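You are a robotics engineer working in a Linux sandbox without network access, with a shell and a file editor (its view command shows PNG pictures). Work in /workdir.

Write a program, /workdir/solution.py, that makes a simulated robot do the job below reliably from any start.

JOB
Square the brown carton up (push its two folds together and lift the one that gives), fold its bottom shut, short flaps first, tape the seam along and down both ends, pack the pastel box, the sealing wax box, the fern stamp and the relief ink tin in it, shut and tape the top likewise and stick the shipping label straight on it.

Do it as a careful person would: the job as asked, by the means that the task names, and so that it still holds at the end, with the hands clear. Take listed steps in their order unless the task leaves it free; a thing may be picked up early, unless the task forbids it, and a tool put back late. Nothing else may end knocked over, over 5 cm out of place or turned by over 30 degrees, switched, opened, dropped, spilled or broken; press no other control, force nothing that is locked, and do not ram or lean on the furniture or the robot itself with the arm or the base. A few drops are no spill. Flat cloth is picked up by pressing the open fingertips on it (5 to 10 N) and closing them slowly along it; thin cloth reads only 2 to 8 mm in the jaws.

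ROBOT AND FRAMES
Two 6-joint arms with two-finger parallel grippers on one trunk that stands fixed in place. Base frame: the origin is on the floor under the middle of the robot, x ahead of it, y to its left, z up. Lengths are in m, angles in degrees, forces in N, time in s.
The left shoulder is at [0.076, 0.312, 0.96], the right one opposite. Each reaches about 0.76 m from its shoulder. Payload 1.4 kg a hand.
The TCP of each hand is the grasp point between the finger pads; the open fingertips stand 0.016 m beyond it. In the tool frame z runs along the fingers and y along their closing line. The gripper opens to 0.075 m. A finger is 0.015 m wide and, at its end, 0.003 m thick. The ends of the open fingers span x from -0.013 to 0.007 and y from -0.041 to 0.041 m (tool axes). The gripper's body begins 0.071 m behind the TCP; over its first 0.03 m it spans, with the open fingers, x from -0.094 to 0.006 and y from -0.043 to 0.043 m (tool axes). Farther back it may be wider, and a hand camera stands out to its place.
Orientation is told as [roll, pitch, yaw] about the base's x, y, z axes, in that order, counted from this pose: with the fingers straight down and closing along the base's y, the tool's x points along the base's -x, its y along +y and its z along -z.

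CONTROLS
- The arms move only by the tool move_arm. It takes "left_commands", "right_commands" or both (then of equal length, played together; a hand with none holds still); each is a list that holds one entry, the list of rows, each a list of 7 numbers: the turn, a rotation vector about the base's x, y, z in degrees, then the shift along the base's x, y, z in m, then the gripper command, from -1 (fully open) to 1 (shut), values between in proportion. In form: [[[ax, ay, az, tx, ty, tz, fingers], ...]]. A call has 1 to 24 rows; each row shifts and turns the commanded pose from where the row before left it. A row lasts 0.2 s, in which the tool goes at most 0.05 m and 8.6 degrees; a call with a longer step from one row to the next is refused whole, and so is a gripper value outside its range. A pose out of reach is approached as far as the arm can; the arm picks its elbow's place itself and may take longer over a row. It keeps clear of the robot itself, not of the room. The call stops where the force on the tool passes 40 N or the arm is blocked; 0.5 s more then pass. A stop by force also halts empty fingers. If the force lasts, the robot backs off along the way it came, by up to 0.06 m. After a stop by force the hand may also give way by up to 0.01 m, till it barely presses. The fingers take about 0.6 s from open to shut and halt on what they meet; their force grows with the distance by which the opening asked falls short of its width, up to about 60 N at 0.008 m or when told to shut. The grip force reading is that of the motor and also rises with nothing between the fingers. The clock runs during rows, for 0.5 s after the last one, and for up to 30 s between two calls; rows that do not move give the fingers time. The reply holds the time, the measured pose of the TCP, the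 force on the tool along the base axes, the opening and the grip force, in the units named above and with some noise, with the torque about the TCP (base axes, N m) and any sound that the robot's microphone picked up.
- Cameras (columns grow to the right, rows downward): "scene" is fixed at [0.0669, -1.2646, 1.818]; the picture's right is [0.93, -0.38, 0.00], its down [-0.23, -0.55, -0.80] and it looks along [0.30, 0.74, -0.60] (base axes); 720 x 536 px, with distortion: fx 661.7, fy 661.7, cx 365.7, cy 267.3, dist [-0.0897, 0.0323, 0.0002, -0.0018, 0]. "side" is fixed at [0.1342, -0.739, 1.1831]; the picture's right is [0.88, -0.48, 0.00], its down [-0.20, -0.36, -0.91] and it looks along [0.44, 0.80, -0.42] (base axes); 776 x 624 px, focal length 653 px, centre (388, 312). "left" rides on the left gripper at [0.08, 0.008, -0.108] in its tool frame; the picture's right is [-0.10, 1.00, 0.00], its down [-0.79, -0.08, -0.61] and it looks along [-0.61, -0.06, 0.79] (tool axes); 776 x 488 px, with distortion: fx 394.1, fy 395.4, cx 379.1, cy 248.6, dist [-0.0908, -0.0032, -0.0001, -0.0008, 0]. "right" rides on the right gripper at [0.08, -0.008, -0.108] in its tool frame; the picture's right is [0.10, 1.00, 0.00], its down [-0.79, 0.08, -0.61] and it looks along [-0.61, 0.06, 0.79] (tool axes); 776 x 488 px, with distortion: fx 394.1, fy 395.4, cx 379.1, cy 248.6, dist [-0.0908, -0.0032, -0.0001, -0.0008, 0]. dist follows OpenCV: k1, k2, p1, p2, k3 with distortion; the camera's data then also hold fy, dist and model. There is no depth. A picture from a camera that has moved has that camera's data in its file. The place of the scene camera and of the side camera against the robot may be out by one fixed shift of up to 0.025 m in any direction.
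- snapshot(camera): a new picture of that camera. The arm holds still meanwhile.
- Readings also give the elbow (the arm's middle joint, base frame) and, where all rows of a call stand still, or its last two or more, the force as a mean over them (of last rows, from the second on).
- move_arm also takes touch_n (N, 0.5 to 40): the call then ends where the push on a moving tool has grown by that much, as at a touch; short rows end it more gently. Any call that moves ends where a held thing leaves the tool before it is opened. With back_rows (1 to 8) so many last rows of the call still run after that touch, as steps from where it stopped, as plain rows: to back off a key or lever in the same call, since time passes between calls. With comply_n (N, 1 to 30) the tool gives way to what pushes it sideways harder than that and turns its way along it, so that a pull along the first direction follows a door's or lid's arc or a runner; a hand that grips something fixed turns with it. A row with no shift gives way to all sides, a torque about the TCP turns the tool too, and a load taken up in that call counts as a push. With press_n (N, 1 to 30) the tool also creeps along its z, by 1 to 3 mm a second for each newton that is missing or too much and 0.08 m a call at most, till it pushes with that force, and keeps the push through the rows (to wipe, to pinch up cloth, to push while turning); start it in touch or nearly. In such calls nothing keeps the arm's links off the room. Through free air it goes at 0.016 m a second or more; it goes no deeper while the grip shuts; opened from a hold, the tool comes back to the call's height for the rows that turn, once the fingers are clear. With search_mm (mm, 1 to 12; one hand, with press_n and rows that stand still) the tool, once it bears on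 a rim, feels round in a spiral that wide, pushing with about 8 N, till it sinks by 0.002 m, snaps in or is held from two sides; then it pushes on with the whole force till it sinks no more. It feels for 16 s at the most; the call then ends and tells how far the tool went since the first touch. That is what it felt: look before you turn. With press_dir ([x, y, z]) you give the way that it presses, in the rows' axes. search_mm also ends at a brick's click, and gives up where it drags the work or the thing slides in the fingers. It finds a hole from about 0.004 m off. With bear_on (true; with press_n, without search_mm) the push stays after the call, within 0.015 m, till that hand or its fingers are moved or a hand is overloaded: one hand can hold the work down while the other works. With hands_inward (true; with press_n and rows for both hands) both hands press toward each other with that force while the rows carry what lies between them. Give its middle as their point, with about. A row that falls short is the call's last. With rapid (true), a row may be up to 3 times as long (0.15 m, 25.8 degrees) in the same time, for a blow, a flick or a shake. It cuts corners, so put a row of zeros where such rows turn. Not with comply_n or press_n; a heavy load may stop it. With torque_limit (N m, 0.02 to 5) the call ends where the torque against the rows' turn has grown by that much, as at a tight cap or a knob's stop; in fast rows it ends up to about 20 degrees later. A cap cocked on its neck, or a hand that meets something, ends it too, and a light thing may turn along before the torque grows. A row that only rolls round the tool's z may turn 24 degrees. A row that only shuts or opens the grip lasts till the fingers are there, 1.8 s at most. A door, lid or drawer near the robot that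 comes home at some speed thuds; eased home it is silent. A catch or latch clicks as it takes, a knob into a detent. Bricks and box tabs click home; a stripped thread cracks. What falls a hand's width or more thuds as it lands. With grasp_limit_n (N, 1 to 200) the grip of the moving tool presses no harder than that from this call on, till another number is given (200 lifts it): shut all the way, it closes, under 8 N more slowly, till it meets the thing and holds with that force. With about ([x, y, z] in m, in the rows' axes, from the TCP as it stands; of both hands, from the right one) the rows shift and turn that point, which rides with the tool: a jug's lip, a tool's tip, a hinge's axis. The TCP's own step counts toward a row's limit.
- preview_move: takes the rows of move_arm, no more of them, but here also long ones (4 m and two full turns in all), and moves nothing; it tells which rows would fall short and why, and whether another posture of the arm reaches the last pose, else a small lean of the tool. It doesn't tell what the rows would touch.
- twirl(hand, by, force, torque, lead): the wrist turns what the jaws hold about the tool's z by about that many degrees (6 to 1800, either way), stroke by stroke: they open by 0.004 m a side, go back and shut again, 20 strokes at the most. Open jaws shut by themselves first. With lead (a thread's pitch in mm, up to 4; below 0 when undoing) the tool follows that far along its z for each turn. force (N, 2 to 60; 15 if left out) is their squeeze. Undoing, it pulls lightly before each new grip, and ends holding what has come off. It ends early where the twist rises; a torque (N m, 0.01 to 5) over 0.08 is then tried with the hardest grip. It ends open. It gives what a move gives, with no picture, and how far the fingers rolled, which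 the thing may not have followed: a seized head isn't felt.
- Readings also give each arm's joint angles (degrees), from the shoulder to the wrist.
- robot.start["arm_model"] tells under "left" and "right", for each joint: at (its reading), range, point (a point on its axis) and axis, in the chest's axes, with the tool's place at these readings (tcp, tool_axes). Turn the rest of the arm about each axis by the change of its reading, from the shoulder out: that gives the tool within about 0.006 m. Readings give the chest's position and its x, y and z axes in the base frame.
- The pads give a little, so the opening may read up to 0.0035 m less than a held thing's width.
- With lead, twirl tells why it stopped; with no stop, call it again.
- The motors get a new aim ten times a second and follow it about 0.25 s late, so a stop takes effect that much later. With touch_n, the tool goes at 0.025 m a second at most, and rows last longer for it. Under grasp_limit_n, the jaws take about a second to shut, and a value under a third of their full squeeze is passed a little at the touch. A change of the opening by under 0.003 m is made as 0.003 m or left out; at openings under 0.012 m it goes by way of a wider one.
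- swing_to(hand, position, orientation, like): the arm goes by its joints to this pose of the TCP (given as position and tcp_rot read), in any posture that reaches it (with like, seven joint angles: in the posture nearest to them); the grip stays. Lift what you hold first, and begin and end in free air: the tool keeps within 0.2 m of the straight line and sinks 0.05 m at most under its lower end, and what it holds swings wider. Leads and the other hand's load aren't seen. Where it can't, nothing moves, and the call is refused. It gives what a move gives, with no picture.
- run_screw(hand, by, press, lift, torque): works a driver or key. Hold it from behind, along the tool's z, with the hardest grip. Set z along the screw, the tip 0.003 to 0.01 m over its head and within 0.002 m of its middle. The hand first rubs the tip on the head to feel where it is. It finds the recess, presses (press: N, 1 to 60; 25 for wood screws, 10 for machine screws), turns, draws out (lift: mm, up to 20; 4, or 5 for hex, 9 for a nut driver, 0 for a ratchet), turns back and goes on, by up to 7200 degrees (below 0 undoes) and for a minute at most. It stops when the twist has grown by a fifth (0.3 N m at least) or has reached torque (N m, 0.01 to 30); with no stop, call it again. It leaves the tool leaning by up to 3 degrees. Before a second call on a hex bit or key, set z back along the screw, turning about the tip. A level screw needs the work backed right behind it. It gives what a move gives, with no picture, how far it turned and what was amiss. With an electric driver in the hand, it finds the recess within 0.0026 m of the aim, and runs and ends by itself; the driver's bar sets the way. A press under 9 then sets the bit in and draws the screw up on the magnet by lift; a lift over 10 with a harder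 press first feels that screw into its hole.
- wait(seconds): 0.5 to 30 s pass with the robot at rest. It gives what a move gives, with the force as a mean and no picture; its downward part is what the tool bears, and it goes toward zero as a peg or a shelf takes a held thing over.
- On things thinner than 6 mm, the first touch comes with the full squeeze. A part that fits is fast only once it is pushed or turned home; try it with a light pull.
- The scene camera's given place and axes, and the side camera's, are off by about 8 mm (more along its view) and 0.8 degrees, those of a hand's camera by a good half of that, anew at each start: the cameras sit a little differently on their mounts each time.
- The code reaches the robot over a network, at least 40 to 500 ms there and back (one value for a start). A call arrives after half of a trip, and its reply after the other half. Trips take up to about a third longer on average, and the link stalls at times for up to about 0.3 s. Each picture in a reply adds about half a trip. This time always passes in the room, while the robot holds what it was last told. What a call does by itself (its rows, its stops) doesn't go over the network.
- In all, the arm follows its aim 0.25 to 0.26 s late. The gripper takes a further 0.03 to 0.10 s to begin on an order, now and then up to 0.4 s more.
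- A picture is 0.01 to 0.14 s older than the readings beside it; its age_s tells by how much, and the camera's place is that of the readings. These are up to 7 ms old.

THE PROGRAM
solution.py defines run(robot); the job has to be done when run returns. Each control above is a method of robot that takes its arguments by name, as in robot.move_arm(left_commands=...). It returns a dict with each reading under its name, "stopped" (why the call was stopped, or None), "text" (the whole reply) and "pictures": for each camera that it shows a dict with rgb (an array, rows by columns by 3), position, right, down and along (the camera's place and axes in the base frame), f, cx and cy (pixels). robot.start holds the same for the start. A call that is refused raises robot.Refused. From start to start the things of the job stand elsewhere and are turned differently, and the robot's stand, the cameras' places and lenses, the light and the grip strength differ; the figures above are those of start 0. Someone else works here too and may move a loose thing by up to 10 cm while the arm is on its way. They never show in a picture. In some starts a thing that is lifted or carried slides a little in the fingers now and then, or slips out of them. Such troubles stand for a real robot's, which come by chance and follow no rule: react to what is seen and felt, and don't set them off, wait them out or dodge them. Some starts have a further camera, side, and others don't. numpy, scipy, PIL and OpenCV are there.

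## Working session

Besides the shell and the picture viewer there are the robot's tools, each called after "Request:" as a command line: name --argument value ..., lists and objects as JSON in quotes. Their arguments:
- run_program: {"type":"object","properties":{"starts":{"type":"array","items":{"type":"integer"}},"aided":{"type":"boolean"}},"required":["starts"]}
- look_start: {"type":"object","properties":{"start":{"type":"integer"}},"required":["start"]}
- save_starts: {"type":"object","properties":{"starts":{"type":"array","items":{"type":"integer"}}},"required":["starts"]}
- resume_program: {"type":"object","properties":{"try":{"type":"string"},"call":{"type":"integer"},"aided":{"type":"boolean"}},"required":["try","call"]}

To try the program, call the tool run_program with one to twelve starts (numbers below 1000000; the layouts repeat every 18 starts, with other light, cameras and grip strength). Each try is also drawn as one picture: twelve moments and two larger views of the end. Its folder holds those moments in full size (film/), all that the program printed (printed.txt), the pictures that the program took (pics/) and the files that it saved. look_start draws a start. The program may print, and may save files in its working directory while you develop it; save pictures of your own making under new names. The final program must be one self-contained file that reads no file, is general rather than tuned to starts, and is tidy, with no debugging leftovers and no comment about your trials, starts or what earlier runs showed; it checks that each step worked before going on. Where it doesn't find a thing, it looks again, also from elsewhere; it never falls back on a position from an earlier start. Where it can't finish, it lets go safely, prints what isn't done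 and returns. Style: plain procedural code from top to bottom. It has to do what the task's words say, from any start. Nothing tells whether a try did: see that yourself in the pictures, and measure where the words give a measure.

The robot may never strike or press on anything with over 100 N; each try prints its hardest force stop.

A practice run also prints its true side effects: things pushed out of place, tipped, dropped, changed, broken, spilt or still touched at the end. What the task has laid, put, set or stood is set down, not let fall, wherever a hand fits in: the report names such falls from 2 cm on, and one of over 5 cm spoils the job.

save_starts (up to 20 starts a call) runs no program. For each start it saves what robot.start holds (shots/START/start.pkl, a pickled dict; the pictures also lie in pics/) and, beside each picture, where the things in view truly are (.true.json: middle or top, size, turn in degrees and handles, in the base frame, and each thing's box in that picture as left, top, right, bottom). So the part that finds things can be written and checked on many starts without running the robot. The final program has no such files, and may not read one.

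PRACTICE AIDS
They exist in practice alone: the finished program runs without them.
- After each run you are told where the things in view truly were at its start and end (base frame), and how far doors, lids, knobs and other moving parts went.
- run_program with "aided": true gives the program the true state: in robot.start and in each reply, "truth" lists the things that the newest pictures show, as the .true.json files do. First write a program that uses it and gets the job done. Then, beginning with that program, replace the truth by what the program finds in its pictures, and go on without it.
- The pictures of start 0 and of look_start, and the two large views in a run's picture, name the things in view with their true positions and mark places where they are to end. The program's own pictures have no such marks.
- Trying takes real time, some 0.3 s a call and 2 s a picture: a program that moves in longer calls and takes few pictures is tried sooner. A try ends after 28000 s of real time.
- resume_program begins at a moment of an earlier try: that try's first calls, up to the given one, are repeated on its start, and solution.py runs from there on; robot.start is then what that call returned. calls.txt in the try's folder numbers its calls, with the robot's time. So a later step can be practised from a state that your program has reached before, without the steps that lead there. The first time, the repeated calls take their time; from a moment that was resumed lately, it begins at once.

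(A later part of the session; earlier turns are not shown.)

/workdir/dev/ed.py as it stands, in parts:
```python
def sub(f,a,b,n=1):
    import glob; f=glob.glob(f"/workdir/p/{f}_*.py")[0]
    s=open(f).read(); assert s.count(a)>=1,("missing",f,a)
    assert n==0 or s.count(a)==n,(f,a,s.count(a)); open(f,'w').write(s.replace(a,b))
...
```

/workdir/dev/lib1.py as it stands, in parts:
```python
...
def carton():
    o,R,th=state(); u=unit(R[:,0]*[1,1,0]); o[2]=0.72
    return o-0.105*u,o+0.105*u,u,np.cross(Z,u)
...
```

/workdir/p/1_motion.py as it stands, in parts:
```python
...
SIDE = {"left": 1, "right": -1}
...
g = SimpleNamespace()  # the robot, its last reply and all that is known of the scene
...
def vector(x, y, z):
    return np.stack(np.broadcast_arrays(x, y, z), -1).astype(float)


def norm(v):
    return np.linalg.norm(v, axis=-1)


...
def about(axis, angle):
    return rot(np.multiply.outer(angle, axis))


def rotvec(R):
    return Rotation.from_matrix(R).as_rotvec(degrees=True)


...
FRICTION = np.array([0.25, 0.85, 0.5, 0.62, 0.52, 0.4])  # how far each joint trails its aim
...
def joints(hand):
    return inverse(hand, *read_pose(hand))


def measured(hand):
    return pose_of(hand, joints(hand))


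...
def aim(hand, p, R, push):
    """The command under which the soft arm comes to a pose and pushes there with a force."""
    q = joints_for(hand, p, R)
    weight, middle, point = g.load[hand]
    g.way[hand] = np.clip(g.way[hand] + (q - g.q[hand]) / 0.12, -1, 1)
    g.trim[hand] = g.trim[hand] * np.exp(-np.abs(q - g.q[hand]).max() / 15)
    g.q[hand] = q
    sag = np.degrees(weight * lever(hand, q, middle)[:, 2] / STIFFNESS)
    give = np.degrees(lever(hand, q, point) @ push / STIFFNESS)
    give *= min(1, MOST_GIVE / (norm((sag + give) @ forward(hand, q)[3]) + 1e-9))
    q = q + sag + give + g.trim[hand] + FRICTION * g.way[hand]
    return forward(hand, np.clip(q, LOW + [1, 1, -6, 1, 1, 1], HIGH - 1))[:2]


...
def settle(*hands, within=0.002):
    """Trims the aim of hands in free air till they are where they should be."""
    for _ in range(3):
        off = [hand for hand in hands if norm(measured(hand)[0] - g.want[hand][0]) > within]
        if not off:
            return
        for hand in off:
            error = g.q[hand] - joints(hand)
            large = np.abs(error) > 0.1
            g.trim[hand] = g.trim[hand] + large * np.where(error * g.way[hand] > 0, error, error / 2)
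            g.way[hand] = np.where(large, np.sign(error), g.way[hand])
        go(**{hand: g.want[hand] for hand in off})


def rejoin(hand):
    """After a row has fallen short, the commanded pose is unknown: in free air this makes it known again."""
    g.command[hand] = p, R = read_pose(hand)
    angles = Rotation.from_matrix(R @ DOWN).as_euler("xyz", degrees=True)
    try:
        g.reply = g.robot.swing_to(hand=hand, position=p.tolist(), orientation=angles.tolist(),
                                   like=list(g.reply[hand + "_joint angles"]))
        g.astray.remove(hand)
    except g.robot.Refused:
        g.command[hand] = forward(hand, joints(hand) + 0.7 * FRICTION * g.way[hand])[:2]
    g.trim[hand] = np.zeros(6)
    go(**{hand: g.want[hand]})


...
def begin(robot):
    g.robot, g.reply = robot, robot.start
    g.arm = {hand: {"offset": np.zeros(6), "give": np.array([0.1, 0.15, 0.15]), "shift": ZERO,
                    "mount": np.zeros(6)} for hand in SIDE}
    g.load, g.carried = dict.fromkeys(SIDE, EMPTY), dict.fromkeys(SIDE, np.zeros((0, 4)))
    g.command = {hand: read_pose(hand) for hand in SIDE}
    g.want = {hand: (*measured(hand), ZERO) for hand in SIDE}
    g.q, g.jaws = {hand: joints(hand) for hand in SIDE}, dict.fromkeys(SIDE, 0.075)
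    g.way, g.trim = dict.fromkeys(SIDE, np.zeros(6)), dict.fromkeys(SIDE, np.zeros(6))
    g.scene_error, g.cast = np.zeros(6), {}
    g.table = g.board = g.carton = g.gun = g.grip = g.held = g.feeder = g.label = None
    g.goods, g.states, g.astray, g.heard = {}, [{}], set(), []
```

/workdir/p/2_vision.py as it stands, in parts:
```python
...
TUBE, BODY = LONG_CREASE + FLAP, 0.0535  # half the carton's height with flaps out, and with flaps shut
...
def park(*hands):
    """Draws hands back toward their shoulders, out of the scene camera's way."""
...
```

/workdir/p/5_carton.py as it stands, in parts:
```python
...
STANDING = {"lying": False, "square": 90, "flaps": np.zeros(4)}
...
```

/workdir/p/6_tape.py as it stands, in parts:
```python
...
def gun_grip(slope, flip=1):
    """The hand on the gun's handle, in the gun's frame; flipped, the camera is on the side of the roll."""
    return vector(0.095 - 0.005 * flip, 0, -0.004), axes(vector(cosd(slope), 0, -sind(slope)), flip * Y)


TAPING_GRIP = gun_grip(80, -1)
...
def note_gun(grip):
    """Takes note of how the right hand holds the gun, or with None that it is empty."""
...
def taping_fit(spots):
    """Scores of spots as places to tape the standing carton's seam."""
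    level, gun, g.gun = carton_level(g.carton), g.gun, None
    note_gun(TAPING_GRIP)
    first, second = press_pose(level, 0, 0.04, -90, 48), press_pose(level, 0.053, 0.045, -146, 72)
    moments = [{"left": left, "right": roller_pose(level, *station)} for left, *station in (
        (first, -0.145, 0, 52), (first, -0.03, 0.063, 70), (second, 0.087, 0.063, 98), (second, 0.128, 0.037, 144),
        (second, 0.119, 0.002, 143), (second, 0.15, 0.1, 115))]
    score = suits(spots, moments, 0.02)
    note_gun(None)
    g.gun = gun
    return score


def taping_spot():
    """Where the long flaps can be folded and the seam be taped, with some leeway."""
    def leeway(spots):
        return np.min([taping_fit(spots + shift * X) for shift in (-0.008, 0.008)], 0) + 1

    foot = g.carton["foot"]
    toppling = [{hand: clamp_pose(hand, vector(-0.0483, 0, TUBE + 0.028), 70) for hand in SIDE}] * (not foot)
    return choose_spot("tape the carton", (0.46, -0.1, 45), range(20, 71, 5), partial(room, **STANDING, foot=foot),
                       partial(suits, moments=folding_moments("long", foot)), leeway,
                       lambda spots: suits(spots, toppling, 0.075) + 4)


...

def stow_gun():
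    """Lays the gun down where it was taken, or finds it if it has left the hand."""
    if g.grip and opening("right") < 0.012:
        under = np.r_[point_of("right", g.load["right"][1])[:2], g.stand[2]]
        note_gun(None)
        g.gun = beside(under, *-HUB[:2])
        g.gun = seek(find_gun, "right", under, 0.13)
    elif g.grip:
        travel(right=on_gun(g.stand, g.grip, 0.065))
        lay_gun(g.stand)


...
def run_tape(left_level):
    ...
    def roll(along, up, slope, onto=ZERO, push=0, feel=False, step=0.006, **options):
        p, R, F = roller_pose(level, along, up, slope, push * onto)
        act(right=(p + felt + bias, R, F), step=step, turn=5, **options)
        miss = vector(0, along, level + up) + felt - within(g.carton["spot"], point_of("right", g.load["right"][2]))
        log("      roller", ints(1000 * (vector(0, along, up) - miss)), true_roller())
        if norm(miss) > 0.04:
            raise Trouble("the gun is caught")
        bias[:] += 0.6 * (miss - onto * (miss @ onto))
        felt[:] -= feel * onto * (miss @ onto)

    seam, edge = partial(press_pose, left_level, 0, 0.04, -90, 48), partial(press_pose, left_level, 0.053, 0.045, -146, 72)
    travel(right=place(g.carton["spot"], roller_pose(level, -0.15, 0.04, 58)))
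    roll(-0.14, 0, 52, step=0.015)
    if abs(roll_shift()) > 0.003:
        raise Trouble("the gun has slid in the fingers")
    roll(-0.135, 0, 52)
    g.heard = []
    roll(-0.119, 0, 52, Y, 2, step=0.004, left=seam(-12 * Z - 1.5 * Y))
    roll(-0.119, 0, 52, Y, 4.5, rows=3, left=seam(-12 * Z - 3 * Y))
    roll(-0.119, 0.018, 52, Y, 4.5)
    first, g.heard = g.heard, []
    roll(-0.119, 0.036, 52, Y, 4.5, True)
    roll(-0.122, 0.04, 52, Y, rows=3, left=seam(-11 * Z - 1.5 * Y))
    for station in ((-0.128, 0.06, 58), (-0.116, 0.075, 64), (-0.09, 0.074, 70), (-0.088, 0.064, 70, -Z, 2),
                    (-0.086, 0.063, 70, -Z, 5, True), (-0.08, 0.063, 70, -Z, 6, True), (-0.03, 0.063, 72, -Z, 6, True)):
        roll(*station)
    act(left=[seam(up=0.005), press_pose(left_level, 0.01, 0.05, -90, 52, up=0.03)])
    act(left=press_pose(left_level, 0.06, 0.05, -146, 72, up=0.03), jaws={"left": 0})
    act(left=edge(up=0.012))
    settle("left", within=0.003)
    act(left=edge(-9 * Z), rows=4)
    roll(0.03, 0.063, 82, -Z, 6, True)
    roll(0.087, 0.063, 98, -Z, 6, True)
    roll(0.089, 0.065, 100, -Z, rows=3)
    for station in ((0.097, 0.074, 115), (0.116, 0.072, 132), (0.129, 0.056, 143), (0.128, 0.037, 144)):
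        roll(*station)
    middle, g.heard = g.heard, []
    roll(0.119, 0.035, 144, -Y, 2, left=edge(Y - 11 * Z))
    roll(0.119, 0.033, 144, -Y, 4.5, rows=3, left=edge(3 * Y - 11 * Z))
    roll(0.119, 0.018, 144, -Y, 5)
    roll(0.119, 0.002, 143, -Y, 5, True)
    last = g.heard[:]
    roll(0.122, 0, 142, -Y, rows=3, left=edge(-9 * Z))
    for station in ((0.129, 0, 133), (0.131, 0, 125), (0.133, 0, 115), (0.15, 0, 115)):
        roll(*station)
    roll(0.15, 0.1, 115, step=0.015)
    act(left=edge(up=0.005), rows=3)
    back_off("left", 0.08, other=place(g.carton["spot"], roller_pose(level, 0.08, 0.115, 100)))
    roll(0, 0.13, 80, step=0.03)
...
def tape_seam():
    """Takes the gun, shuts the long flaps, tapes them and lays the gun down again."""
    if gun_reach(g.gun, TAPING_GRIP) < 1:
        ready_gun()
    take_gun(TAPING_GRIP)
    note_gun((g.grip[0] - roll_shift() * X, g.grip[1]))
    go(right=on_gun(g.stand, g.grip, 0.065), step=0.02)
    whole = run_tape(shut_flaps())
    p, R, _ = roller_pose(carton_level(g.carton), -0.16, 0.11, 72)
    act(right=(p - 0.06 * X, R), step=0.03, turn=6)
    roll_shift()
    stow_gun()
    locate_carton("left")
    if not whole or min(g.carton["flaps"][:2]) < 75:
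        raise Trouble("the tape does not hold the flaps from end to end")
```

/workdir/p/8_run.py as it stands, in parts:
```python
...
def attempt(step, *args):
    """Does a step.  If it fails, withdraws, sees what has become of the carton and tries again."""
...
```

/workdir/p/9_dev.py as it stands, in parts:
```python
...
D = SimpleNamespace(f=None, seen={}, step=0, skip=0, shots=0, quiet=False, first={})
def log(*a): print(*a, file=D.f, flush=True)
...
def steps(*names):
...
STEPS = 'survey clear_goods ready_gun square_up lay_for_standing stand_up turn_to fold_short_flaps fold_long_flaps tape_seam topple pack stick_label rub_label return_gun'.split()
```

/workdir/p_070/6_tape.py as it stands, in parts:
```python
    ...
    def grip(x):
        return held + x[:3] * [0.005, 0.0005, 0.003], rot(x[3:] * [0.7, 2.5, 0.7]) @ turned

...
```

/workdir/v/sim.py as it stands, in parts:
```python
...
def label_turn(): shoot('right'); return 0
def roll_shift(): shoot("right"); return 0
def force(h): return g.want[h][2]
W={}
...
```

```bash
cd /workdir; cp -r p p_076; cat dev/ed.py; python3 - <<'E'
exec(open('/workdir/dev/ed.py').read())
sub(1,"q = q + sag + give + g.trim[hand] + FRICTION * g.way[hand]","q = q + sag + give + g.trim[hand][0] + (FRICTION + g.trim[hand][1]) * g.way[hand]")
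sub(1,'''            error = g.q[hand] - joints(hand)
            large = np.abs(error) > 0.1
            g.trim[hand] = g.trim[hand] + large * np.where(error * g.way[hand] > 0, error, error / 2)
            g.way[hand] = np.where(large, np.sign(error), g.way[hand])
''','''            error = g.q[hand] - joints(hand)
            large = np.abs(error) > 0.1
            g.trim[hand] = g.trim[hand] + large * error / 2 * [np.ones(6), g.way[hand]]
            g.way[hand] = np.where(large, np.sign(error), g.way[hand])
''')
sub(1,'"""Trims the aim of hands in free air till they are where they should be."""','"""Trims the joints\' aim and their friction, in equal shares, till hands in free air are where they should be."""')
sub(1,"    g.trim[hand] = np.zeros(6)\n","    g.trim[hand] = np.zeros((2, 6))\n")
sub(1,"dict.fromkeys(SIDE, np.zeros(6)), dict.fromkeys(SIDE, np.zeros(6))","dict.fromkeys(SIDE, np.zeros(6)), dict.fromkeys(SIDE, np.zeros((2, 6)))")
sub(6,"vector(0.095 - 0.005 * flip, 0, -0.004)","vector(0.095 - 0.005 * flip, 0, -0.006 + 0.002 * flip)")
sub(6,'''    note_gun(TAPING_GRIP)
    first, second''','''    note_gun(TAPING_GRIP)
    g.carried["right"][0, 3] = 0.075  # the handle has to pass well clear of the left elbow
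    first, second''')
sub(6,'''(second, 0.087, 0.063, 98), (second, 0.128, 0.037, 144),
        (second, 0.119, 0.002, 143), (second, 0.15, 0.1, 115))]''','''(second, 0.087, 0.063, 98), (second, 0.116, 0.072, 132),
        (second, 0.129, 0.056, 143), (second, 0.119, 0.002, 143), (second, 0.15, 0.1, 115))]''')
sub(6,'''        if norm(miss) > 0.04:''','''        if norm(miss) > 0.04 or norm(rotvec(measured("right")[1] @ g.want["right"][1].T)) > 12:''')
sub(6,'''    roll(-0.119, 0, 52, Y, 2, step=0.004, left=seam(-12 * Z - 1.5 * Y))
    roll(-0.119, 0, 52, Y, 4.5, rows=3, left=seam(-12 * Z - 3 * Y))
    roll(-0.119, 0.018, 52, Y, 4.5)
    first, g.heard = g.heard, []
    roll(-0.119, 0.036, 52, Y, 4.5, True)
''','''    roll(-0.119, -0.004, 52, Y, 2.5, True, step=0.004, left=seam(-12 * Z - 2 * Y))
    roll(-0.119, -0.004, 52, Y, 6, rows=4, left=seam(-13 * Z - 5.5 * Y))
    roll(-0.119, 0.016, 52, Y, 6)
    first, g.heard = g.heard, []
    roll(-0.119, 0.034, 52, Y, 6, True)
''')
sub(6,"roll(0.119, 0.033, 144, -Y, 4.5, rows=3","roll(0.119, 0.033, 144, -Y, 5, rows=3")
sub(6,"roll(0.119, 0.018, 144, -Y, 5)","roll(0.119, 0.018, 144, -Y, 5.5)")
sub(6,"roll(0.119, 0.002, 143, -Y, 5, True)","roll(0.119, 0.002, 143, -Y, 5.5, True)")
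sub(6,"    note_gun((g.grip[0] - roll_shift() * X, g.grip[1]))\n","    note_gun((g.grip[0] - roll_shift() * X, about(Y, -2) @ g.grip[1]))  # the gun droops a little\n")
sub(6,"    roll_shift()\n    stow_gun()","    stow_gun()")
E
grep -n "trim" p/*.py; sed -n '/^def act/,/^def /p' p/*.py; sed -n '/^def turn_to/,$p' p/5_carton.py; cat v/sim.py | head -80
```

```text
def sub(f,a,b,n=1):
    import glob; f=glob.glob(f"/workdir/p/{f}_*.py")[0]
    s=open(f).read(); assert s.count(a)>=1,("missing",f,a)
    assert n==0 or s.count(a)==n,(f,a,s.count(a)); open(f,'w').write(s.replace(a,b))
def put(f,name,text):
    """replace top-level function name"""
    import glob,re; f=glob.glob(f"/workdir/p/{f}_*.py")[0]; s=open(f).read()
    m=re.search(r"^def "+name+r"\(.*?(?=^\S|\Z)",s[:],re.S|re.M); assert m,name
    i=m.start(); m2=re.search(r"^\S",s[i+4:].split("\n",1)[1],re.M); j=len(s) if not m2 else i+4+len(s[i+4:].split("\n",1)[0])+1+m2.start()
    open(f,'w').write(s[:i]+(text.strip("\n")+"\n"+("\n\n" if j<len(s) else "") if text else "")+s[j:])
p/1_motion.py:326:    g.trim[hand] = g.trim[hand] * np.exp(-np.abs(q - g.q[hand]).max() / 15)
p/1_motion.py:331:    q = q + sag + give + g.trim[hand][0] + (FRICTION + g.trim[hand][1]) * g.way[hand]
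p/1_motion.py:391:            g.trim[hand] = g.trim[hand] + large * error / 2 * [np.ones(6), g.way[hand]]
p/1_motion.py:406:    g.trim[hand] = np.zeros((2, 6))
p/1_motion.py:466:    g.way, g.trim = dict.fromkeys(SIDE, np.zeros(6)), dict.fromkeys(SIDE, np.zeros((2, 6)))
def act(left=None, right=None, **options):
    """Like go, for poses in the carton's frame."""
    def convert(path):
        return [convert(pose) for pose in path] if isinstance(path, list) else path and place(g.carton["spot"], path)

    go(convert(left), convert(right), **options)


def approach(poses, jaws, leeway=0.015):
def turn_to(goal):
    """Takes the standing carton by a long flap to another spot."""
    styles = options((1, -1), (-0.03, 0, 0.03), (20, 30, 40, 50))
    if norm((goal - g.carton["spot"]) * [1, 1, 0.003]) < 0.015:
        return
    spots = np.linspace(g.carton["spot"], goal, 3)
    score = rate([{"left": pinch_pose(spot, *styles, back)} for spot in spots for back in (0, 0.05)], surroundings())
    score = np.minimum(score, rate([{"left": pinch_pose(spots[0], *styles)}], carton_solids()[6:]) + 3)
    score -= 0.1 * long_fold(styles[0])
    style = best(styles.T, score - 30 * np.abs(styles[1]) - 0.05 * np.abs(styles[2] - 40), "turn the carton", -5)
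    park("right")
    approach({"left": pinch_pose(spots[0], *style, 0.05)}, {"left": 0.04})
    settle("left", within=0.003)
    spots = np.linspace(g.carton["spot"], goal, 5)
    g.states = [{"spot": spot} for spot in spots[::-4]]
    go(left=pinch_pose(spots[0], *style), step=0.015)
    go(jaws={"left": 0}, rows=4)
    holds("left", 0.001, 0.008)
    go(left=[pinch_pose(spot, *style, 0, 0.006) for spot in spots], step=0.02, turn=5)
    go(left=pinch_pose(goal, *style), rows=2)
    go(jaws={"left": 0.04}, rows=4)
    go(left=pinch_pose(goal, *style, 0.06))
    if locate_carton("left") > 0.025:
        raise Trouble("the carton has not come along")
# dry run of the whole job with an ideal arm: v/sim.py layouts
exec(open('/workdir/v/lay.py').read()); import traceback
VERB=os.environ.get('V'); ints=lambda v:','.join(str(int(round(x))) for x in v); true_roller=lambda:''
T=lambda n:{'centre':np.zeros(3),'tilt':0}
def log(*a):
    if a and isinstance(a[0],str) and a[0]=='RETRY': OUT.append(' '.join(f'{f.name}:{f.lineno}' for f in traceback.extract_tb(a[2].__traceback__)[1:]))
    if a and isinstance(a[0],str) and a[0].startswith('   label score'): OUT.append('label '+ints(a[1]))
    if a and isinstance(a[0],str) and (a[0].startswith('RETRY') or a[0].startswith('   spot')): OUT.append(' '.join(ints(x*[1000,1000,1]) if isinstance(x,np.ndarray) else f'{x:.0f}' if isinstance(x,float) else str(x).strip() for x in a))
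class Mock:
    class Refused(Exception): pass
    def __init__(o,st): o.start=st; o.r=dict(st); o.r['text']=''; o.r['stopped']=None; o.n=0
    def move_arm(o,**k):
        for h in SIDE:
            if h+'_commands' in k:
                p,R=forward(h,g.q[h])[:2]; o.r[h+'_position']=p; o.r[h+'_tcp_rot']=Rotation.from_matrix(R@DOWN).as_euler('xyz',degrees=True); n=len(k[h+'_commands'][0]); o.r[h+'_grip_width']=g.jaws[h] or 0.03*(k.get('grasp_limit_n')==18 or o.r[h+'_grip_width']==0.03 or (h=='right' and bool(g.grip)))
        o.r['t']+=0.2*n+1; o.n+=1; return dict(o.r)
    def wait(o,seconds): o.r['t']+=seconds; return dict(o.r)
def shoot(c): g.robot.r['t']+=0.8; PICS.append(c); return {}
def survey(): g.eye=np.array(g.robot.start['pictures']['scene']['position']); park('left','right')
_rt=run_tape
def run_tape(l): _rt(l); return True
_mg=move_gun
def move_gun(goal):
    if VERB: OUT.append(f'move_gun {g.gun} {goal} reach {gun_reach(g.gun, TAPING_GRIP)}')
    _mg(goal)
def holds(*a): pass
def fit_carton(pictures,reach,state): return 1,{**g.carton,**state}
def fit_gun(p,spot): return spot
def find_gun(p,spot,half): return beside(spot,*-HUB[:2])
def find_top(name,p,spot,half,base=0): return spot.copy()
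def label_turn(): shoot('right'); return 0
def roll_shift(): shoot("right"); return 0
def force(h): return g.want[h][2]
W={}
def worst(k,v,lim):
    if v<lim and v<W.get(k,(9e9,))[0]: W[k]=(v,next(f'{f.name}:{f.lineno}' for f in traceback.extract_stack()[::-1] if '/p/' in f.filename and '1_motion' not in f.filename and f.name not in('act','approach','roll','look')))
_send=send
def send(commands,**k):
    cur=dict(g.command)
    for poses in zip(*commands.values()):
        cur.update(zip(commands,poses)); B={h:balls(h,cur[h]) for h in SIDE}
        n={h:29 for h in SIDE}; worst('arms',1000*apart(*[(B[h][0][:29],B[h][1][:29]) for h in SIDE]),ARMS)
        for h in commands:
            worst('ease'+h[0],slack(inverse(h,*cur[h])+[0,0,4,0,0,0]),0.5); P,r=B[h]
            worst('trunk'+h[0],1000*(distance(P,TRUNK)-r-np.clip(0.06-1.5*r,-0.005,0.013))[5:].min(),0)
            worst('things'+h[0],1000*(distance(P,surroundings(BUT))-r).min(),0)
    _send(commands,**k)
ARMS=15
_route=route
def route(*a):
    r=_route(*a); worst('lack'+a[0][0],-1000*r[0],-12); return r
depth=[0]; BUT=[]
def step(name):
    f=globals()[name]
    def w(*a,**k):
        if depth[0]: return f(*a,**k)
        depth[0]+=1; W.clear(); t=g.robot.r['t']; BUT[:]={'clear_goods':list(GOODS),'pack':list(GOODS),'ready_gun':['gun'],'return_gun':['gun'],'tape_seam':['gun'],'stick_label':['feeder']}.get(name,[])
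        try: return f(*a,**k)
        finally:
            depth[0]-=1
            if W or VERB: OUT.append(f'{name}[{g.robot.r["t"]-t:.0f}s] '+' '.join(f'{k}{v:.0f}@{w}' for k,(v,w) in W.items()))
    w.__name__=name; globals()[name]=w
for n in 'clear_goods ready_gun square_up lay_for_standing stand_up turn_to fold_short_flaps fold_long_flaps tape_seam topple pack return_gun stick_label rub_label'.split(): step(n)
print=lambda *a,_p=print:None
for s in map(int,sys.argv[1:]):
    OUT=[]; PICS=[]; layout(s); g.robot=Mock(g.robot.start); g.reply=dict(g.robot.r); t=time.time()
    try: (eval(os.environ['PRE']) if 'PRE' in os.environ else job()); OUT.append('DONE')
    except (Trouble,GiveUp) as e: OUT.append('GAVE UP '+str(e))
    except Exception: OUT.append(traceback.format_exc(limit=-3))
    if not VERB: OUT=[o for o in OUT if not(o.startswith('spot') and float(o.split()[-1])>=3)]
    sys.stdout.write(f'--- {s} t={g.robot.r["t"]:.0f} calls={g.robot.n} pics={len(PICS)} cpu={time.time()-t:.0f}\n'+''.join('  '+o+'\n' for o in OUT))
```

```bash
cd /workdir; python3 - <<'E'
exec(open('/workdir/dev/ed.py').read())
sub(5,'''    if norm((goal - g.carton["spot"]) * [1, 1, 0.003]) < 0.015:
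        return
    spots = np.linspace(g.carton["spot"], goal, 3)''','''    if norm((goal - g.carton["spot"]) * [1, 1, 0.004]) < 0.012:
        return
    spots = np.linspace(g.carton["spot"], goal, 3)''')
sub(6,"range(20, 71, 5), partial(room, **STANDING, foot=foot)","range(30, 67, 3), partial(room, **STANDING, foot=foot)")
sub(6,"(0.46, -0.1, 45)","(0.46, -0.1, 48)")
E
cat > x/lab.py <<'E'
steps(*STEPS)
TOP = TUBE + BODY
def job():
    D.step = D.skip - 1
    attempt(shut_and_tape)
    attempt(stick_label)
    attempt(rub_label)
    attempt(return_gun)
    park("left", "right")
E
dev/go 25 lab; (python3 v/sim.py 0 1 2 3 4 5 6 7 8 > /tmp/s1.txt 2>&1 &) ; (python3 v/sim.py 9 10 11 12 14 15 16 > /tmp/s2.txt 2>&1 &); sleep 1
```

```text
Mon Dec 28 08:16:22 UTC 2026
```

Request:
resume_program --try "074_start36" --call 201 --aided true

```text
start 36: the program ran to its end; ended at 1090 s after 268 calls; force stops 0; side effects: order carton is still touched; picture: runs/077_start36/film.png
truly, at the start (base frame, m): pastel box middle [0.405, 0.252, 0.731], turned -26.0 degrees; brown carton inside top [0.498, -0.047, 0.793], turned -111.0 degrees; sealing wax box middle [0.414, 0.148, 0.73], turned -4.0 degrees; fern stamp middle [0.572, 0.229, 0.732], turned -149.0 degrees; relief ink tin middle [0.535, 0.124, 0.737], turned 62.0 degrees; shipping label middle [0.703, 0.185, 0.795], turned -78.0 degrees; brown carton back bottom flap middle [0.409, -0.163, 0.731], turned to 0.0 degrees (shut 90.0, open 0.0); brown carton right bottom flap middle [0.4, -0.197, 0.724], turned to -0.0 degrees (shut 90.0, open 0.0); brown carton front bottom flap middle [0.459, -0.032, 0.722], turned to 0.0 degrees (shut 90.0, open 0.0); brown carton back wall middle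 [0.489, -0.194, 0.731], turned to 178.0 degrees (shut 90.0, open 0.0); brown carton left bottom flap middle [0.476, -0.001, 0.728], turned to 0.0 degrees (shut 90.0, open 0.0); brown carton right wall middle [0.477, -0.227, 0.724], turned to 2.0 degrees (shut 90.0, open 0.0); brown carton left wall middle [0.553, -0.031, 0.728], turned to 2.0 degrees (shut 90.0, open 0.0); brown carton back top flap middle [0.57, -0.225, 0.731], turned to 0.0 degrees (shut 90.0, open 0.0); brown carton right top flap middle [0.554, -0.256, 0.724], turned to -0.0 degrees (shut 90.0, open 0.0); brown carton front top flap middle [0.62, -0.095, 0.722], turned to 0.0 degrees (shut 90.0, open 0.0)
truly, at the end (base frame, m): brown carton middle [0.244, 0.283, 0.828], turned -139.0 degrees; pastel box middle [0.424, 0.309, 0.731], turned -20.0 degrees; brown carton inside top [0.286, 0.23, 0.879], turned -139.0 degrees; sealing wax box middle [0.519, 0.333, 0.73], turned -1.0 degrees; fern stamp middle [0.572, 0.229, 0.732], turned -149.0 degrees; relief ink tin middle [0.412, 0.365, 0.737], turned -18.0 degrees; shipping label middle [0.325, 0.234, 0.892], turned 130.0 degrees; brown carton left bottom flap middle [0.337, 0.276, 0.885], turned to 89.7 degrees (shut 90.0, open 0.0); brown carton front bottom flap middle [0.262, 0.258, 0.882], turned to 89.6 degrees (shut 90.0, open 0.0); brown carton back bottom flap middle [0.305, 0.199, 0.888], turned to 88.9 degrees (shut 90.0, open 0.0); brown carton left wall middle [0.369, 0.297, 0.84], turned to 87.8 degrees (shut 90.0, open 0.0); brown carton right bottom flap middle [0.23, 0.181, 0.877], turned to 89.6 degrees (shut 90.0, open 0.0); brown carton back wall middle [0.333, 0.171, 0.84], turned to 92.2 degrees (shut 90.0, open 0.0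); brown carton right wall middle [0.207, 0.158, 0.828], turned to 87.8 degrees (shut 90.0, open 0.0); brown carton front top flap middle [0.253, 0.281, 0.742], turned to 0.9 degrees (shut 90.0, open 0.0); brown carton back top flap middle [0.341, 0.169, 0.754], turned to 0.9 degrees (shut 90.0, open 0.0)
truly, parts that move: brown carton back bottom flap turns from 90 (shut) to 0 (open) degrees: 0 at the start, 0 to 90.3 on the way, 88.9 at the end; brown carton right bottom flap turns from 90 (shut) to 0 (open) degrees: -0 at the start, -0 to 90 on the way, 89.6 at the end; brown carton front bottom flap turns from 90 (shut) to 0 (open) degrees: 0 at the start, 0 to 90.3 on the way, 89.6 at the end; brown carton back wall turns from 90 (shut) to 0 (open) degrees: 178 at the start, 90.1 to 178 on the way, 92.2 at the end; brown carton left bottom flap turns from 90 (shut) to 0 (open) degrees: 0 at the start, 0 to 90 on the way, 89.7 at the end; brown carton right wall turns from 90 (shut) to 0 (open) degrees: 2 at the start, 2 to 89.9 on the way, 87.8 at the end; brown carton left wall turns from 90 (shut) to 0 (open) degrees: 2 at the start, 2 to 89.9 on the way, 87.8 at the end; brown carton back top flap turns from 90 (shut) to 0 (open) degrees: 0 at the start, 0 to 1.4 on the way, 0.9 at the end
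shut and tape: a pose is out of reach
shut and tape: a pose is out of reach
rub label: a thing is not in sight
rub label: the carton is not where it should be
rub label: the carton is not where it should be
rub label: the carton is not where it should be
The job is not done: rub label
```

```bash
cd /workdir; cat /tmp/s1.txt /tmp/s2.txt | cut -c1-200; cat > dev/lg <<'E'
#!/bin/bash
# dev/lg run [from-step [to-step]]
grep -v -E 'shot|fit |^    [a-z~^]|^     *[~^]|^  File|^$' /workdir/runs/$1/log.txt | cut -c1-${W:-190} | awk -v a=${2:-0} -v b=${3:-999} '/^== [0-9]/{p=($2>=a&&$2<=b)} p'
E
chmod +x dev/lg; dev/lg 077_start36 | grep -E "^==|RETRY|TEXT|lack|LOCATED|SWING|heard|spot|roller" | tr -s ' ' | paste -sd';' | cut -c1-6000
```

```text
--- 0 t=1056 calls=404 pics=117 cpu=108
  fold_short_flaps[57s] arms4@fold_short_flaps:381
  spot tape the carton 470,-120,45 -3
  fold_long_flaps[41s] arms6@swing_flaps:369
  topple[52s] easel-1@transfer:248
  fold_short_flaps[59s] arms3@fold_short_flaps:381
  spot tape the carton 470,-160,42 2
  fold_long_flaps[43s] arms14@swing_flaps:369
  label 10,10,10,10,10,10,7,2,3,-23,-3,-23,-23,-23
  DONE
--- 1 t=1122 calls=436 pics=125 cpu=161
  square_up[69s] trunkl-4@square_up:168 arms-9@square_up:172
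  fold_short_flaps[57s] arms4@fold_short_flaps:381
  fold_long_flaps[40s] arms13@swing_flaps:369
  fold_short_flaps[59s] arms3@fold_short_flaps:381
  fold_long_flaps[43s] arms14@swing_flaps:369
  label 10,3,10,10,10,10,10,6,9,6,5,8,4,10
  DONE
--- 2 t=1142 calls=441 pics=126 cpu=179
  fold_short_flaps[57s] arms4@fold_short_flaps:381
  spot tape the carton 470,-120,45 -3
  fold_long_flaps[41s] arms6@swing_flaps:369
  topple[52s] easel-1@transfer:248
  fold_short_flaps[59s] arms3@fold_short_flaps:381
  spot tape the carton 470,-160,42 2
  fold_long_flaps[43s] arms14@swing_flaps:369
  label 10,10,10,10,10,8,10,-2,7,-23,0,-23,-23,-23
  DONE
--- 3 t=1174 calls=453 pics=132 cpu=170
  fold_short_flaps[57s] arms4@fold_short_flaps:381
  spot tape the carton 460,-180,42 2
  fold_long_flaps[42s] arms5@swing_flaps:369
  topple[52s] easel-1@transfer:248
  fold_short_flaps[59s] arms3@fold_short_flaps:381
  fold_long_flaps[42s] arms14@swing_flaps:369
  label -23,-2,-9,-4,-4,-12,-5,-23,-10,-23,-23,-23,-23,-23
  DONE
--- 4 t=1123 calls=444 pics=131 cpu=138
  square_up[85s] trunkr-9@square_up:168 trunkl-6@square_up:168 arms15@square_up:172 lackl-13@locate_carton:211
  fold_short_flaps[56s] arms4@fold_short_flaps:381
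  fold_long_flaps[39s] arms13@swing_flaps:369
  fold_short_flaps[56s] arms3@fold_short_flaps:381
  spot tape the carton 440,-240,36 0
  fold_long_flaps[42s] arms7@swing_flaps:369
  label -2,10,-5,10,-9,10,-16,10,-24,10,-50,-15,-62,-23
  DONE
--- 5 t=1115 calls=434 pics=130 cpu=125
  ready_gun[20s] thingsr-14@move_gun:71
  fold_short_flaps[55s] arms4@fold_short_flaps:381
  fold_long_flaps[39s] arms13@swing_flaps:369
  fold_short_flaps[57s] arms3@fold_short_flaps:381
  fold_long_flaps[42s] arms14@swing_flaps:369
  label 8,4,6,7,6,10,10,10,8,10,2,10,-7,10
  return_gun[22s] thingsr-28@lay_gun:57
  DONE
--- 6 t=1143 calls=440 pics=131 cpu=129
  square_up[87s] trunkl-1@square_up:168 arms10@square_up:172
  lay_for_standing[37s] easel0@transfer:248
  fold_short_flaps[57s] arms4@fold_short_flaps:381
  fold_long_flaps[40s] arms13@swing_flaps:369
  fold_short_flaps[59s] arms3@fold_short_flaps:381
  fold_long_flaps[43s] arms14@swing_flaps:369
  label 7,4,6,9,7,10,10,10,6,10,-1,10,-10,10
  DONE
--- 7 t=1086 calls=424 pics=125 cpu=121
  fold_short_flaps[57s] arms4@fold_short_flaps:381
  fold_long_flaps[40s] arms13@swing_flaps:369
  topple[57s] easel0@transfer:248
  fold_short_flaps[59s] arms3@fold_short_flaps:381
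  fold_long_flaps[42s] arms14@swing_flaps:369
  label 5,10,3,10,0,10,-5,6,-11,-23,-19,-23,-40,-23
  DONE
--- 8 t=1085 calls=421 pics=129 cpu=108
  square_up[84s] lackl-18@locate_carton:211
  fold_short_flaps[55s] arms4@fold_short_flaps:381
  fold_long_flaps[40s] arms13@swing_flaps:369
  topple[55s] easel0@transfer:248
  fold_short_flaps[57s] arms3@fold_short_flaps:381
  fold_long_flaps[41s] arms14@swing_flaps:369
  label 10,10,10,10,10,10,10,10,10,10,8,10,1,6
  DONE
--- 9 t=1139 calls=448 pics=131 cpu=157
  square_up[87s] arms14@square_up:172 lackl-13@locate_carton:211
  fold_short_flaps[54s] arms3@swing_flaps:369
  fold_long_flaps[40s] arms13@swing_flaps:369
  fold_short_flaps[57s] arms3@fold_short_flaps:381
  spot tape the carton 450,-220,39 1
  turn_to[27s] arms-4@turn_to:437
  fold_long_flaps[43s] arms14@swing_flaps:369
  label 8,6,7,10,9,10,9,10,4,10,-2,10,-11,5
  DONE
--- 10 t=1129 calls=433 pics=130 cpu=164
  fold_short_flaps[57s] arms4@fold_short_flaps:381
  fold_long_flaps[40s] arms13@swing_flaps:369
  pack[36s] lackl-24@carry:82
  fold_short_flaps[59s] arms3@fold_short_flaps:381
  fold_long_flaps[42s] arms14@swing_flaps:369
  label 10,6,10,10,10,10,10,10,10,10,9,10,9,10
  DONE
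--- 11 t=1131 calls=444 pics=131 cpu=140
  fold_short_flaps[56s] arms4@fold_short_flaps:381
  fold_long_flaps[42s] arms6@swing_flaps:369
  tape_seam[144s] thingsl-10@run_tape:229
  fold_short_flaps[55s] arms3@fold_short_flaps:381
  spot tape the carton 440,-240,36 0
  fold_long_flaps[41s] arms7@swing_flaps:369
  label -2,-1,-2,6,2,10,5,10,-1,10,-9,10,-25,10
  DONE
--- 12 t=1134 calls=437 pics=131 cpu=110
  square_up[88s] trunkr-7@drag:64
  lay_for_standing[36s] easel-1@transfer:242
  fold_short_flaps[56s] arms3@swing_flaps:369
  fold_long_flaps[40s] arms13@swing_flaps:369
  topple[57s] easel-1@transfer:248
  fold_short_flaps[57s] arms3@fold_short_flaps:381
  spot tape the carton 440,-240,36 0
  fold_long_flaps[41s] arms7@swing_flaps:369
  label 1,10,-1,10,-6,10,-11,10,-19,10,-37,-7,-58,-23
  DONE
--- 14 t=1111 calls=425 pics=129 cpu=131
  fold_short_flaps[57s] arms4@fold_short_flaps:381
  fold_long_flaps[40s] arms13@swing_flaps:369
  topple[55s] easel0@transfer:248
  fold_short_flaps[59s] arms3@fold_short_flaps:381
  fold_long_flaps[42s] arms14@swing_flaps:369
  label 10,10,10,10,10,10,10,10,10,10,5,10,-2,-5
  DONE
--- 15 t=1144 calls=445 pics=137 cpu=125
  square_up[102s] lackl-14@locate_carton:211
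  fold_short_flaps[56s] arms4@fold_short_flaps:381
  spot tape the carton 450,-180,42 2
  fold_long_flaps[42s] arms6@swing_flaps:369
  tape_seam[143s] thingsl-2@run_tape:230
  fold_short_flaps[55s] arms3@fold_short_flaps:381
  spot tape the carton 430,-220,36 0
  fold_long_flaps[42s] arms14@swing_flaps:369
  label 1,-5,-2,-2,-3,5,0,10,7,10,3,10,-6,6
  DONE
--- 16 t=1131 calls=442 pics=131 cpu=122
  lay_for_standing[37s] easel0@transfer:248
  fold_short_flaps[57s] arms4@swing_flaps:369
  fold_long_flaps[40s] arms13@swing_flaps:369
  tape_seam[146s] thingsl-3@run_tape:229
  pack[28s] trunkl-5@pick:61
  fold_short_flaps[57s] arms3@fold_short_flaps:381
  spot tape the carton 450,-240,39 1
  fold_long_flaps[42s] arms10@swing_flaps:369
  label -3,6,2,10,-2,10,-7,10,-15,10,-29,10,-62,-14
  DONE
== 11 turn_to t=487.2 real=11; LOCATED 473,-100,44 sq87 fl56,54,90,90 moved5 err 1,2,-0.4 th87; LOCATED 462,-105,48 sq88 fl54,50,91,89 moved18 err 1,2,-0.0 th88;== 12 tape_seam t=526.7 real=76; LOCATED 462,-106,48 sq88 fl55,48,91,89 moved0 err 1,1,-0.1 th88;RETRY shut_and_tape a pose is out of reach; LOCATED 460,-104,48 sq88 fl53,52,90,90 moved2 err 1,0,-0.2 th88;== 13 tape_seam t=596.0 real=206; LOCATED 460,-104,49 sq88 fl56,50,90,90 moved0 err 1,0,-0.2 th88;RETRY shut_and_tape a pose is out of reach; LOCATED 457,-102,48 sq88 fl53,52,90,90 moved3 err 1,0,-0.2 th88;== 14 tape_seam t=673.3 real=348; LOCATED 457,-102,49 sq88 fl56,50,90,90 moved1 err 1,0,-0.1 th88; roller -2,-136,1 true -7,-138,10; roller 0,-132,-5 true -7,-138,3; roller -2,-114,2 true -6,-121,10; TEXT ['heard: rip']; roller -1,-96,3 true -13,-121,10; TEXT ['heard: rip']; roller -1,-96,15 true -14,-122,21; TEXT ['heard: rip']; roller -1,-96,35 true -15,-121,41; roller 3,-123,35 true -12,-123,43; roller 0,-128,55 true -14,-129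,62; roller 0,-116,72 true -14,-115,80; roller 3,-93,76 true -10,-94,85; roller -2,-93,57 true -16,-94,65; TEXT ['heard: rip']; roller 0,-91,55 true -13,-93,63; roller 4,-86,62 true -9,-87,63; TEXT ['heard: rip, rip']; roller 3,-35,63 true -5,-35,64; TEXT ['heard: rip, rip, rip']; roller 0,29,63 true -5,31,64; TEXT ['heard: rip, rip, rip']; roller -4,91,64 true -3,96,65; roller 0,98,65 true 1,100,64; roller 0,101,71 true 3,106,72; roller 0,117,75 true 6,127,76; roller 0,129,56 true 7,139,56; roller 0,129,37 true 5,138,39; TEXT ['heard: rip']; roller -5,108,41 true 2,120,41; roller -4,106,35 true 4,120,35; TEXT ['heard: rip']; roller 0,106,20 true 6,120,20; TEXT ['heard: rip']; roller 0,107,3 true 6,121,2; roller 7,124,-5 true 11,122,-6; roller 3,129,-2 true 6,127,-2; roller 3,130,2 true 8,126,2; roller 3,134,3 true 6,130,2; roller -3,150,-6 true 3,144,-6; TEXT ['heard: snap']; roller 0,150,102 true 4,145,102; roller -3,0,123 true -10,-8,124; heard ['rip', 'rip'] ['rip', 'rip', 'rip', 'rip', 'rip', 'rip', 'rip', 'rip', 'rip', 'rip'] ['rip', 'rip', 'rip']; LOCATED 441,-87,51 sq88 fl90,90,90,90 moved22 err 1,1,-0.0 th88;== 15 stick_label t=830.3 real=627; LOCATED 440,-88,51 sq87 fl87,91,90,90 moved1 err 0,0,-0.3 th88;== 16 rub_label t=896.3 real=743;RETRY rub_label a thing is not in sight;RETRY rub_label the carton is not where it should be;RETRY rub_label the carton is not where it should be;RETRY rub_label the carton is not where it should be
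```

View /workdir/runs/077_start36/film.png

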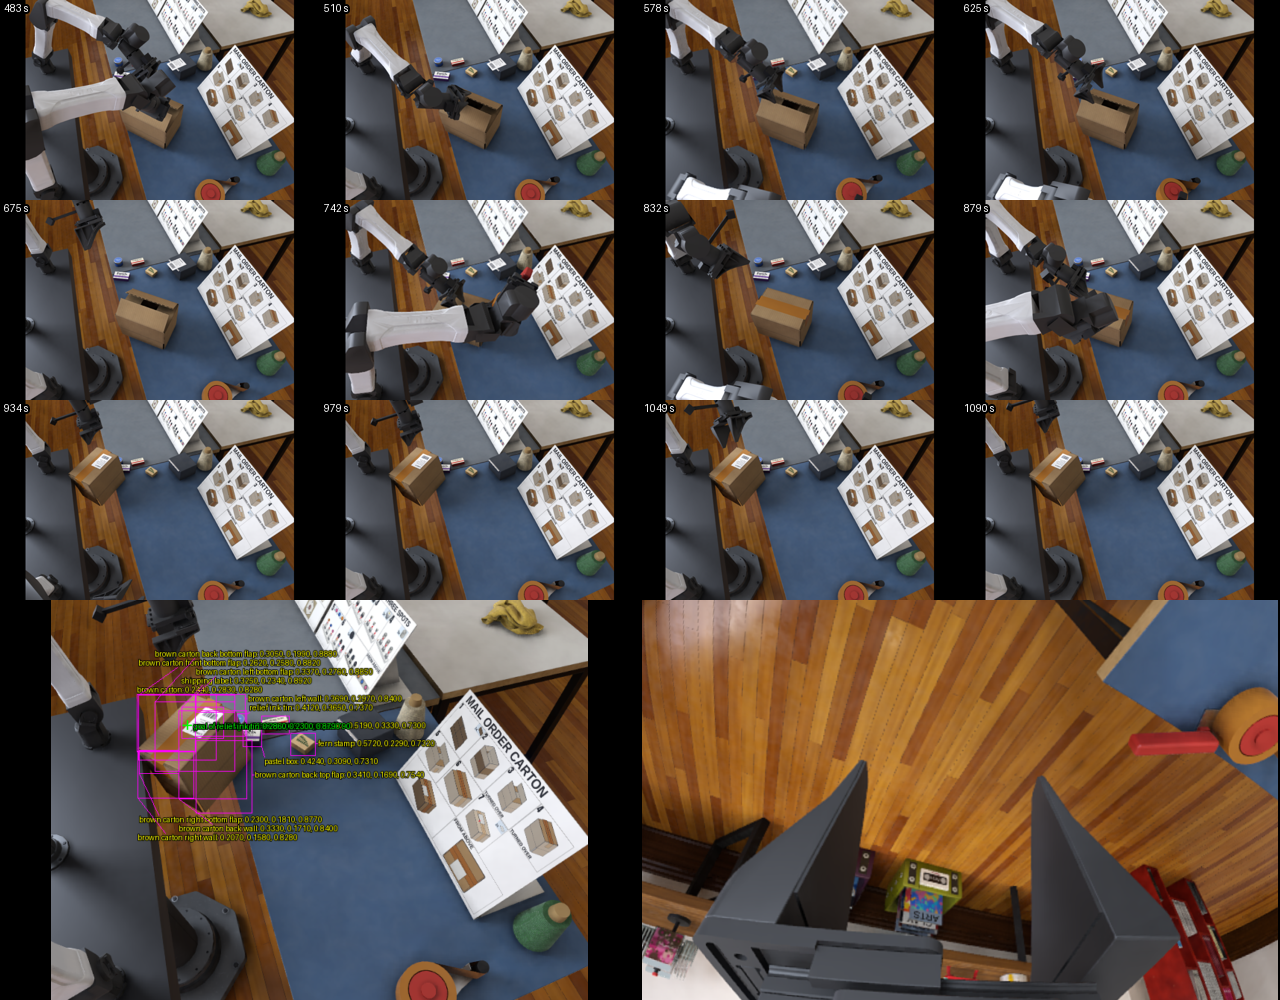

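```bash
cd /workdir; W=330 dev/lg 077_start36 15 16 | sed -e "s/'name': //g; s/'size': \[[^]]*\], //g; s/, 'foot_top_z'/ z/g" | head -60; grep -n -E "shot" runs/077_start36/log.txt | sed -n '45,75p' | tr -s ' ' | paste -sd' '; dev/lg 077_start36 12 12 | tail -32 | head -22
```

```text
== 15 stick_label  t=830.3 real=627
t843.8 R 139,-518,991 e0,-1,1/0 F0,0,-1 m16 
t847.1 L 606,200,987 e1,1,-2/0 F-1,0,1 m9 
   label [ 0.699  0.185 14.   ] {'shipping label', 'centre': [0.703, 0.185, 0.795], 'yaw': -78.0, 'tilt': 0 z: [0.794, 0.796]}
   label score [ 10.     10.     10.     10.      7.698  10.      4.15    4.863  -0.579 -16.89   -6.955 -23.632 -22.577 -23.611]
t859.8 L 614,166,821 e0,2,0/0 F0,0,0 m15 w34.0 
t860.9 L 629,169,800 e0,1,-1/0 F1,0,0 m16 w34.0 
t862.4 L 659,177,800 e1,1,-1/0 F-1,0,0 m16 w34.0 
t864.2 L 660,176,802 e2,1,2/1 F-1,0,0 m16 w0.3 
t866.8 L 672,177,826 e7,0,10/2 F1,0,-1 m6 w0.3 
{'shipping label', 'centre': [0.711, 0.183, 0.812], 'yaw': -77.0, 'tilt': 18 z: [0.795, 0.829]} {'label feeder', 'centre': [0.741, 0.193, 0.757], 'yaw': -78.0, 'tilt': 0 z: [0.72, 0.795]}
t869.9 L 601,163,870 e1,2,-3/0 F-5,0,3 m10 w0.3 
{'shipping label', 'centre': [0.64, 0.171, 0.845], 'yaw': -78.0, 'tilt': 36 z: [0.819, 0.87]} {'label feeder', 'centre': [0.741, 0.193, 0.757], 'yaw': -78.0, 'tilt': 0 z: [0.72, 0.795]}
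t873.4 L 387,-85,976 e-1,2,-7/1 F0,0,0 m23 w0.3 
t876.8 R 364,-177,1089 e-1,0,-5/1 F0,0,1 m12 
   LOCATED 440,-88,51 sq87 fl87,91,90,90 moved1 err 0,0,-0.3 th88
t881.9 L 387,-87,960 e-1,1,-4/0 F1,-1,-1 m23 w0.3 
   label turn [ 0.705  0.182 12.5  ] [ 0.699  0.185 14.   ]
t883.9 L 389,-86,950 e1,2,-3/0 F1,-1,-1 m22 w0.3 
t885.0 L 386,-87,949 e-2,1,-4/1 F-1,1,1 m22 w0.3 
t886.1 L 388,-86,952 e1,2,-1/0 F-1,1,1 m22 w0.3 
t887.1 L 386,-88,953 e-1,0,0/0 F-1,1,0 m22 w0.3 
t888.5 L 387,-91,938 e0,-3,0/1 F-1,2,1 m22 w0.3 
{'shipping label', 'centre': [0.42, -0.12, 0.915], 'yaw': -129.0, 'tilt': 28 z: [0.894, 0.936]}
t890.0 L 387,-90,923 e-1,-2,0/1 F0,0,0 m22 w0.3 
{'shipping label', 'centre': [0.421, -0.121, 0.907], 'yaw': -129.0, 'tilt': 16 z: [0.894, 0.921]}
t891.3 L 385,-89,915 e-2,-2,-1/1 F1,-1,-1 m22 w0.3 
{'shipping label', 'centre': [0.421, -0.12, 0.903], 'yaw': -130.0, 'tilt': 2 z: [0.894, 0.912]}
t893.2 L 386,-89,916 e-1,-2,1/1 F1,-1,-1 m22 w10.2  | c439,-87,841 psi51 th88 
t895.1 L 365,-68,916 e1,1,1/0 F0,0,0 m22 w10.2  | c421,-74,841 psi43 th88 
t896.3 L 365,-68,975 e0,1,1/0 F0,0,0 m22 w10.2  | c401,-57,841 psi34 th88 
{'shipping label', 'centre': [0.382, -0.097, 0.934], 'yaw': -146.0, 'tilt': 53 z: [0.898, 0.97]} [  0.419  -0.113 -39.062]
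== 16 rub_label  t=896.3 real=743
t900.1 L 291,301,992 e1,1,2/0 F0,0,-1 m19  | c287,230,839 psi-52 th88 
t902.8 R 341,-182,1077 e-1,-2,0/0 F0,2,-2 m10  | c288,229,835 psi-51 th88 tilt5 
t914.3 R 249,-223,1038 e2,-1,5/1 F-4,0,2 m24 
t917.7 R 258,-200,1085 e0,-1,-3/1 F-3,0,2 m10 
t921.9 R 401,-299,874 e-1,-3,-1/0 F0,1,-1 m24  | c288,229,835 psi-50 th88 tilt5 
t928.0 R 306,-111,1076 e0,-2,-1/0 F0,1,-1 m13 
t932.9 R 335,-396,922 e0,-4,-5/1 F2,2,0 m9 
FAIL Traceback (most recent call last):
<run_path>.Trouble: a thing is not in sight
RETRY rub_label a thing is not in sight
t935.9 L 292,303,996 e0,1,2/0 F0,0,-1 m19 
t937.2 L 292,303,996 e0,1,2/0 F0,0,-1 m19 
t939.2 L 292,336,1042 e0,1,-2/0 F0,0,1 m8 
t940.5 R 336,-398,919 e0,-3,-3/0 F1,1,0 m9 
t941.7 R 336,-399,919 e0,-3,-3/0 F1,1,0 m9 
t943.9 R 337,-457,936 e1,-3,-3/1 F0,0,0 m3 
t945.4 L 290,300,991 e0,0,1/1 F0,0,-1 m19 
t950.5 R 138,-519,991 e-1,-3,1/1 F0,0,0 m16  | c288,228,835 psi-50 th88 tilt5 
t953.4 L 311,86,1131 e2,1,-2/0 F0,-2,-1 m17  | c288,228,835 psi-50 th88 tilt6 
t959.6 L 353,35,1125 e1,1,-2/0 F1,-2,-2 m17 
t971.5 L 212,163,1040 e1,1,2/1 F-9,5,1 m23 
t979.1 L 290,300,988 e0,0,-2/1 F0,0,0 m19 
RETRY rub_label the carton is not where it should be
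t986.0 L 289,301,984 e-1,1,-4/1 F0,0,1 m19 
t987.2 L 289,301,984 e-1,1,-4/1 F0,0,2 m19 
t989.2 L 290,333,1036 e0,0,-2/0 F0,0,2 m8 
t990.5 R 137,-522,992 e-1,-2,0/1 F0,0,1 m16 
332: shot 44 right 334: shot 45 right 335: shot 46 scene 356: shot 47 left 357: shot 48 right 358: shot 49 scene 362: shot 50 left 364: shot 51 left 366: shot 52 scene 380: shot 53 left 381: shot 54 right 382: shot 55 scene 386: shot 56 left 388: shot 57 left 390: shot 58 scene 404: shot 59 left 405: shot 60 right 406: shot 61 scene 410: shot 62 left 412: shot 63 left 414: shot 64 scene
t535.0 R 528,-539,816 e-2,1,0/0 F1,0,0 m6 w59.8 
t538.0 R 533,-537,741 e-1,-1,0/0 F0,0,-1 m5 w59.8 
t540.3 R 533,-537,740 e-1,-1,-1/0 F0,0,-1 m5 w21.8 
   roll shift 4.800000000000075 0.5077629
t542.7 R 532,-541,806 e2,-2,0/1 F0,0,0 m6 w21.8 
t547.4 L 428,-73,978 e1,1,-2/0 F0,0,0 m30 
   LOCATED 462,-106,48 sq88 fl55,48,91,89 moved0 err 1,1,-0.1 th88
t553.0 L 425,-71,933 e-2,3,-7/1 F0,-1,-2 m35  | c462,-108,841 psi49 th88 bb53 fb54
t554.5 L 425,-71,926 e-2,3,-8/1 F0,0,-4 m36 w56.8  | c461,-108,841 psi49 th88 bb66 fb67
t556.0 L 423,-69,913 e-3,5,-10/2 F0,0,-6 m37 w43.9  | c461,-108,841 psi49 th88 bb80 fb81
t557.4 L 426,-71,904 e-1,4,-6/1 F0,0,-9 m38 w43.9  | c461,-108,841 psi49 th88 
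t558.9 L 426,-71,903 e-1,3,-7/1 F-1,0,-9 m38 w43.9 
t558.9 R 532,-542,807 e2,-3,1/1 F0,0,0 m6 w21.8 
FAIL Traceback (most recent call last):
<run_path>.Trouble: a pose is out of reach
RETRY shut_and_tape a pose is out of reach
t563.8 L 439,-79,917 e13,-8,14/4 F-3,3,1 m39 w43.9  | c461,-108,841 psi49 th88 bb78 fb79
t565.0 L 439,-80,918 e13,-9,15/5 F-4,3,1 m39 w55.8  | c461,-108,841 psi49 th88 bb74 fb76
t569.0 L 427,-68,960 e1,4,-3/0 F-2,1,3 m32 w55.8  | c459,-104,841 psi49 th88 bb53 fb53
t570.3 R 532,-543,807 e1,-1,0/0 F0,0,0 m7 w21.8 
t574.8 R 514,-561,861 e0,-1,-1/0 F0,0,0 m4 w21.8 
t576.5 R 531,-537,805 e1,2,-1/0 F0,0,0 m6 w21.8 
```

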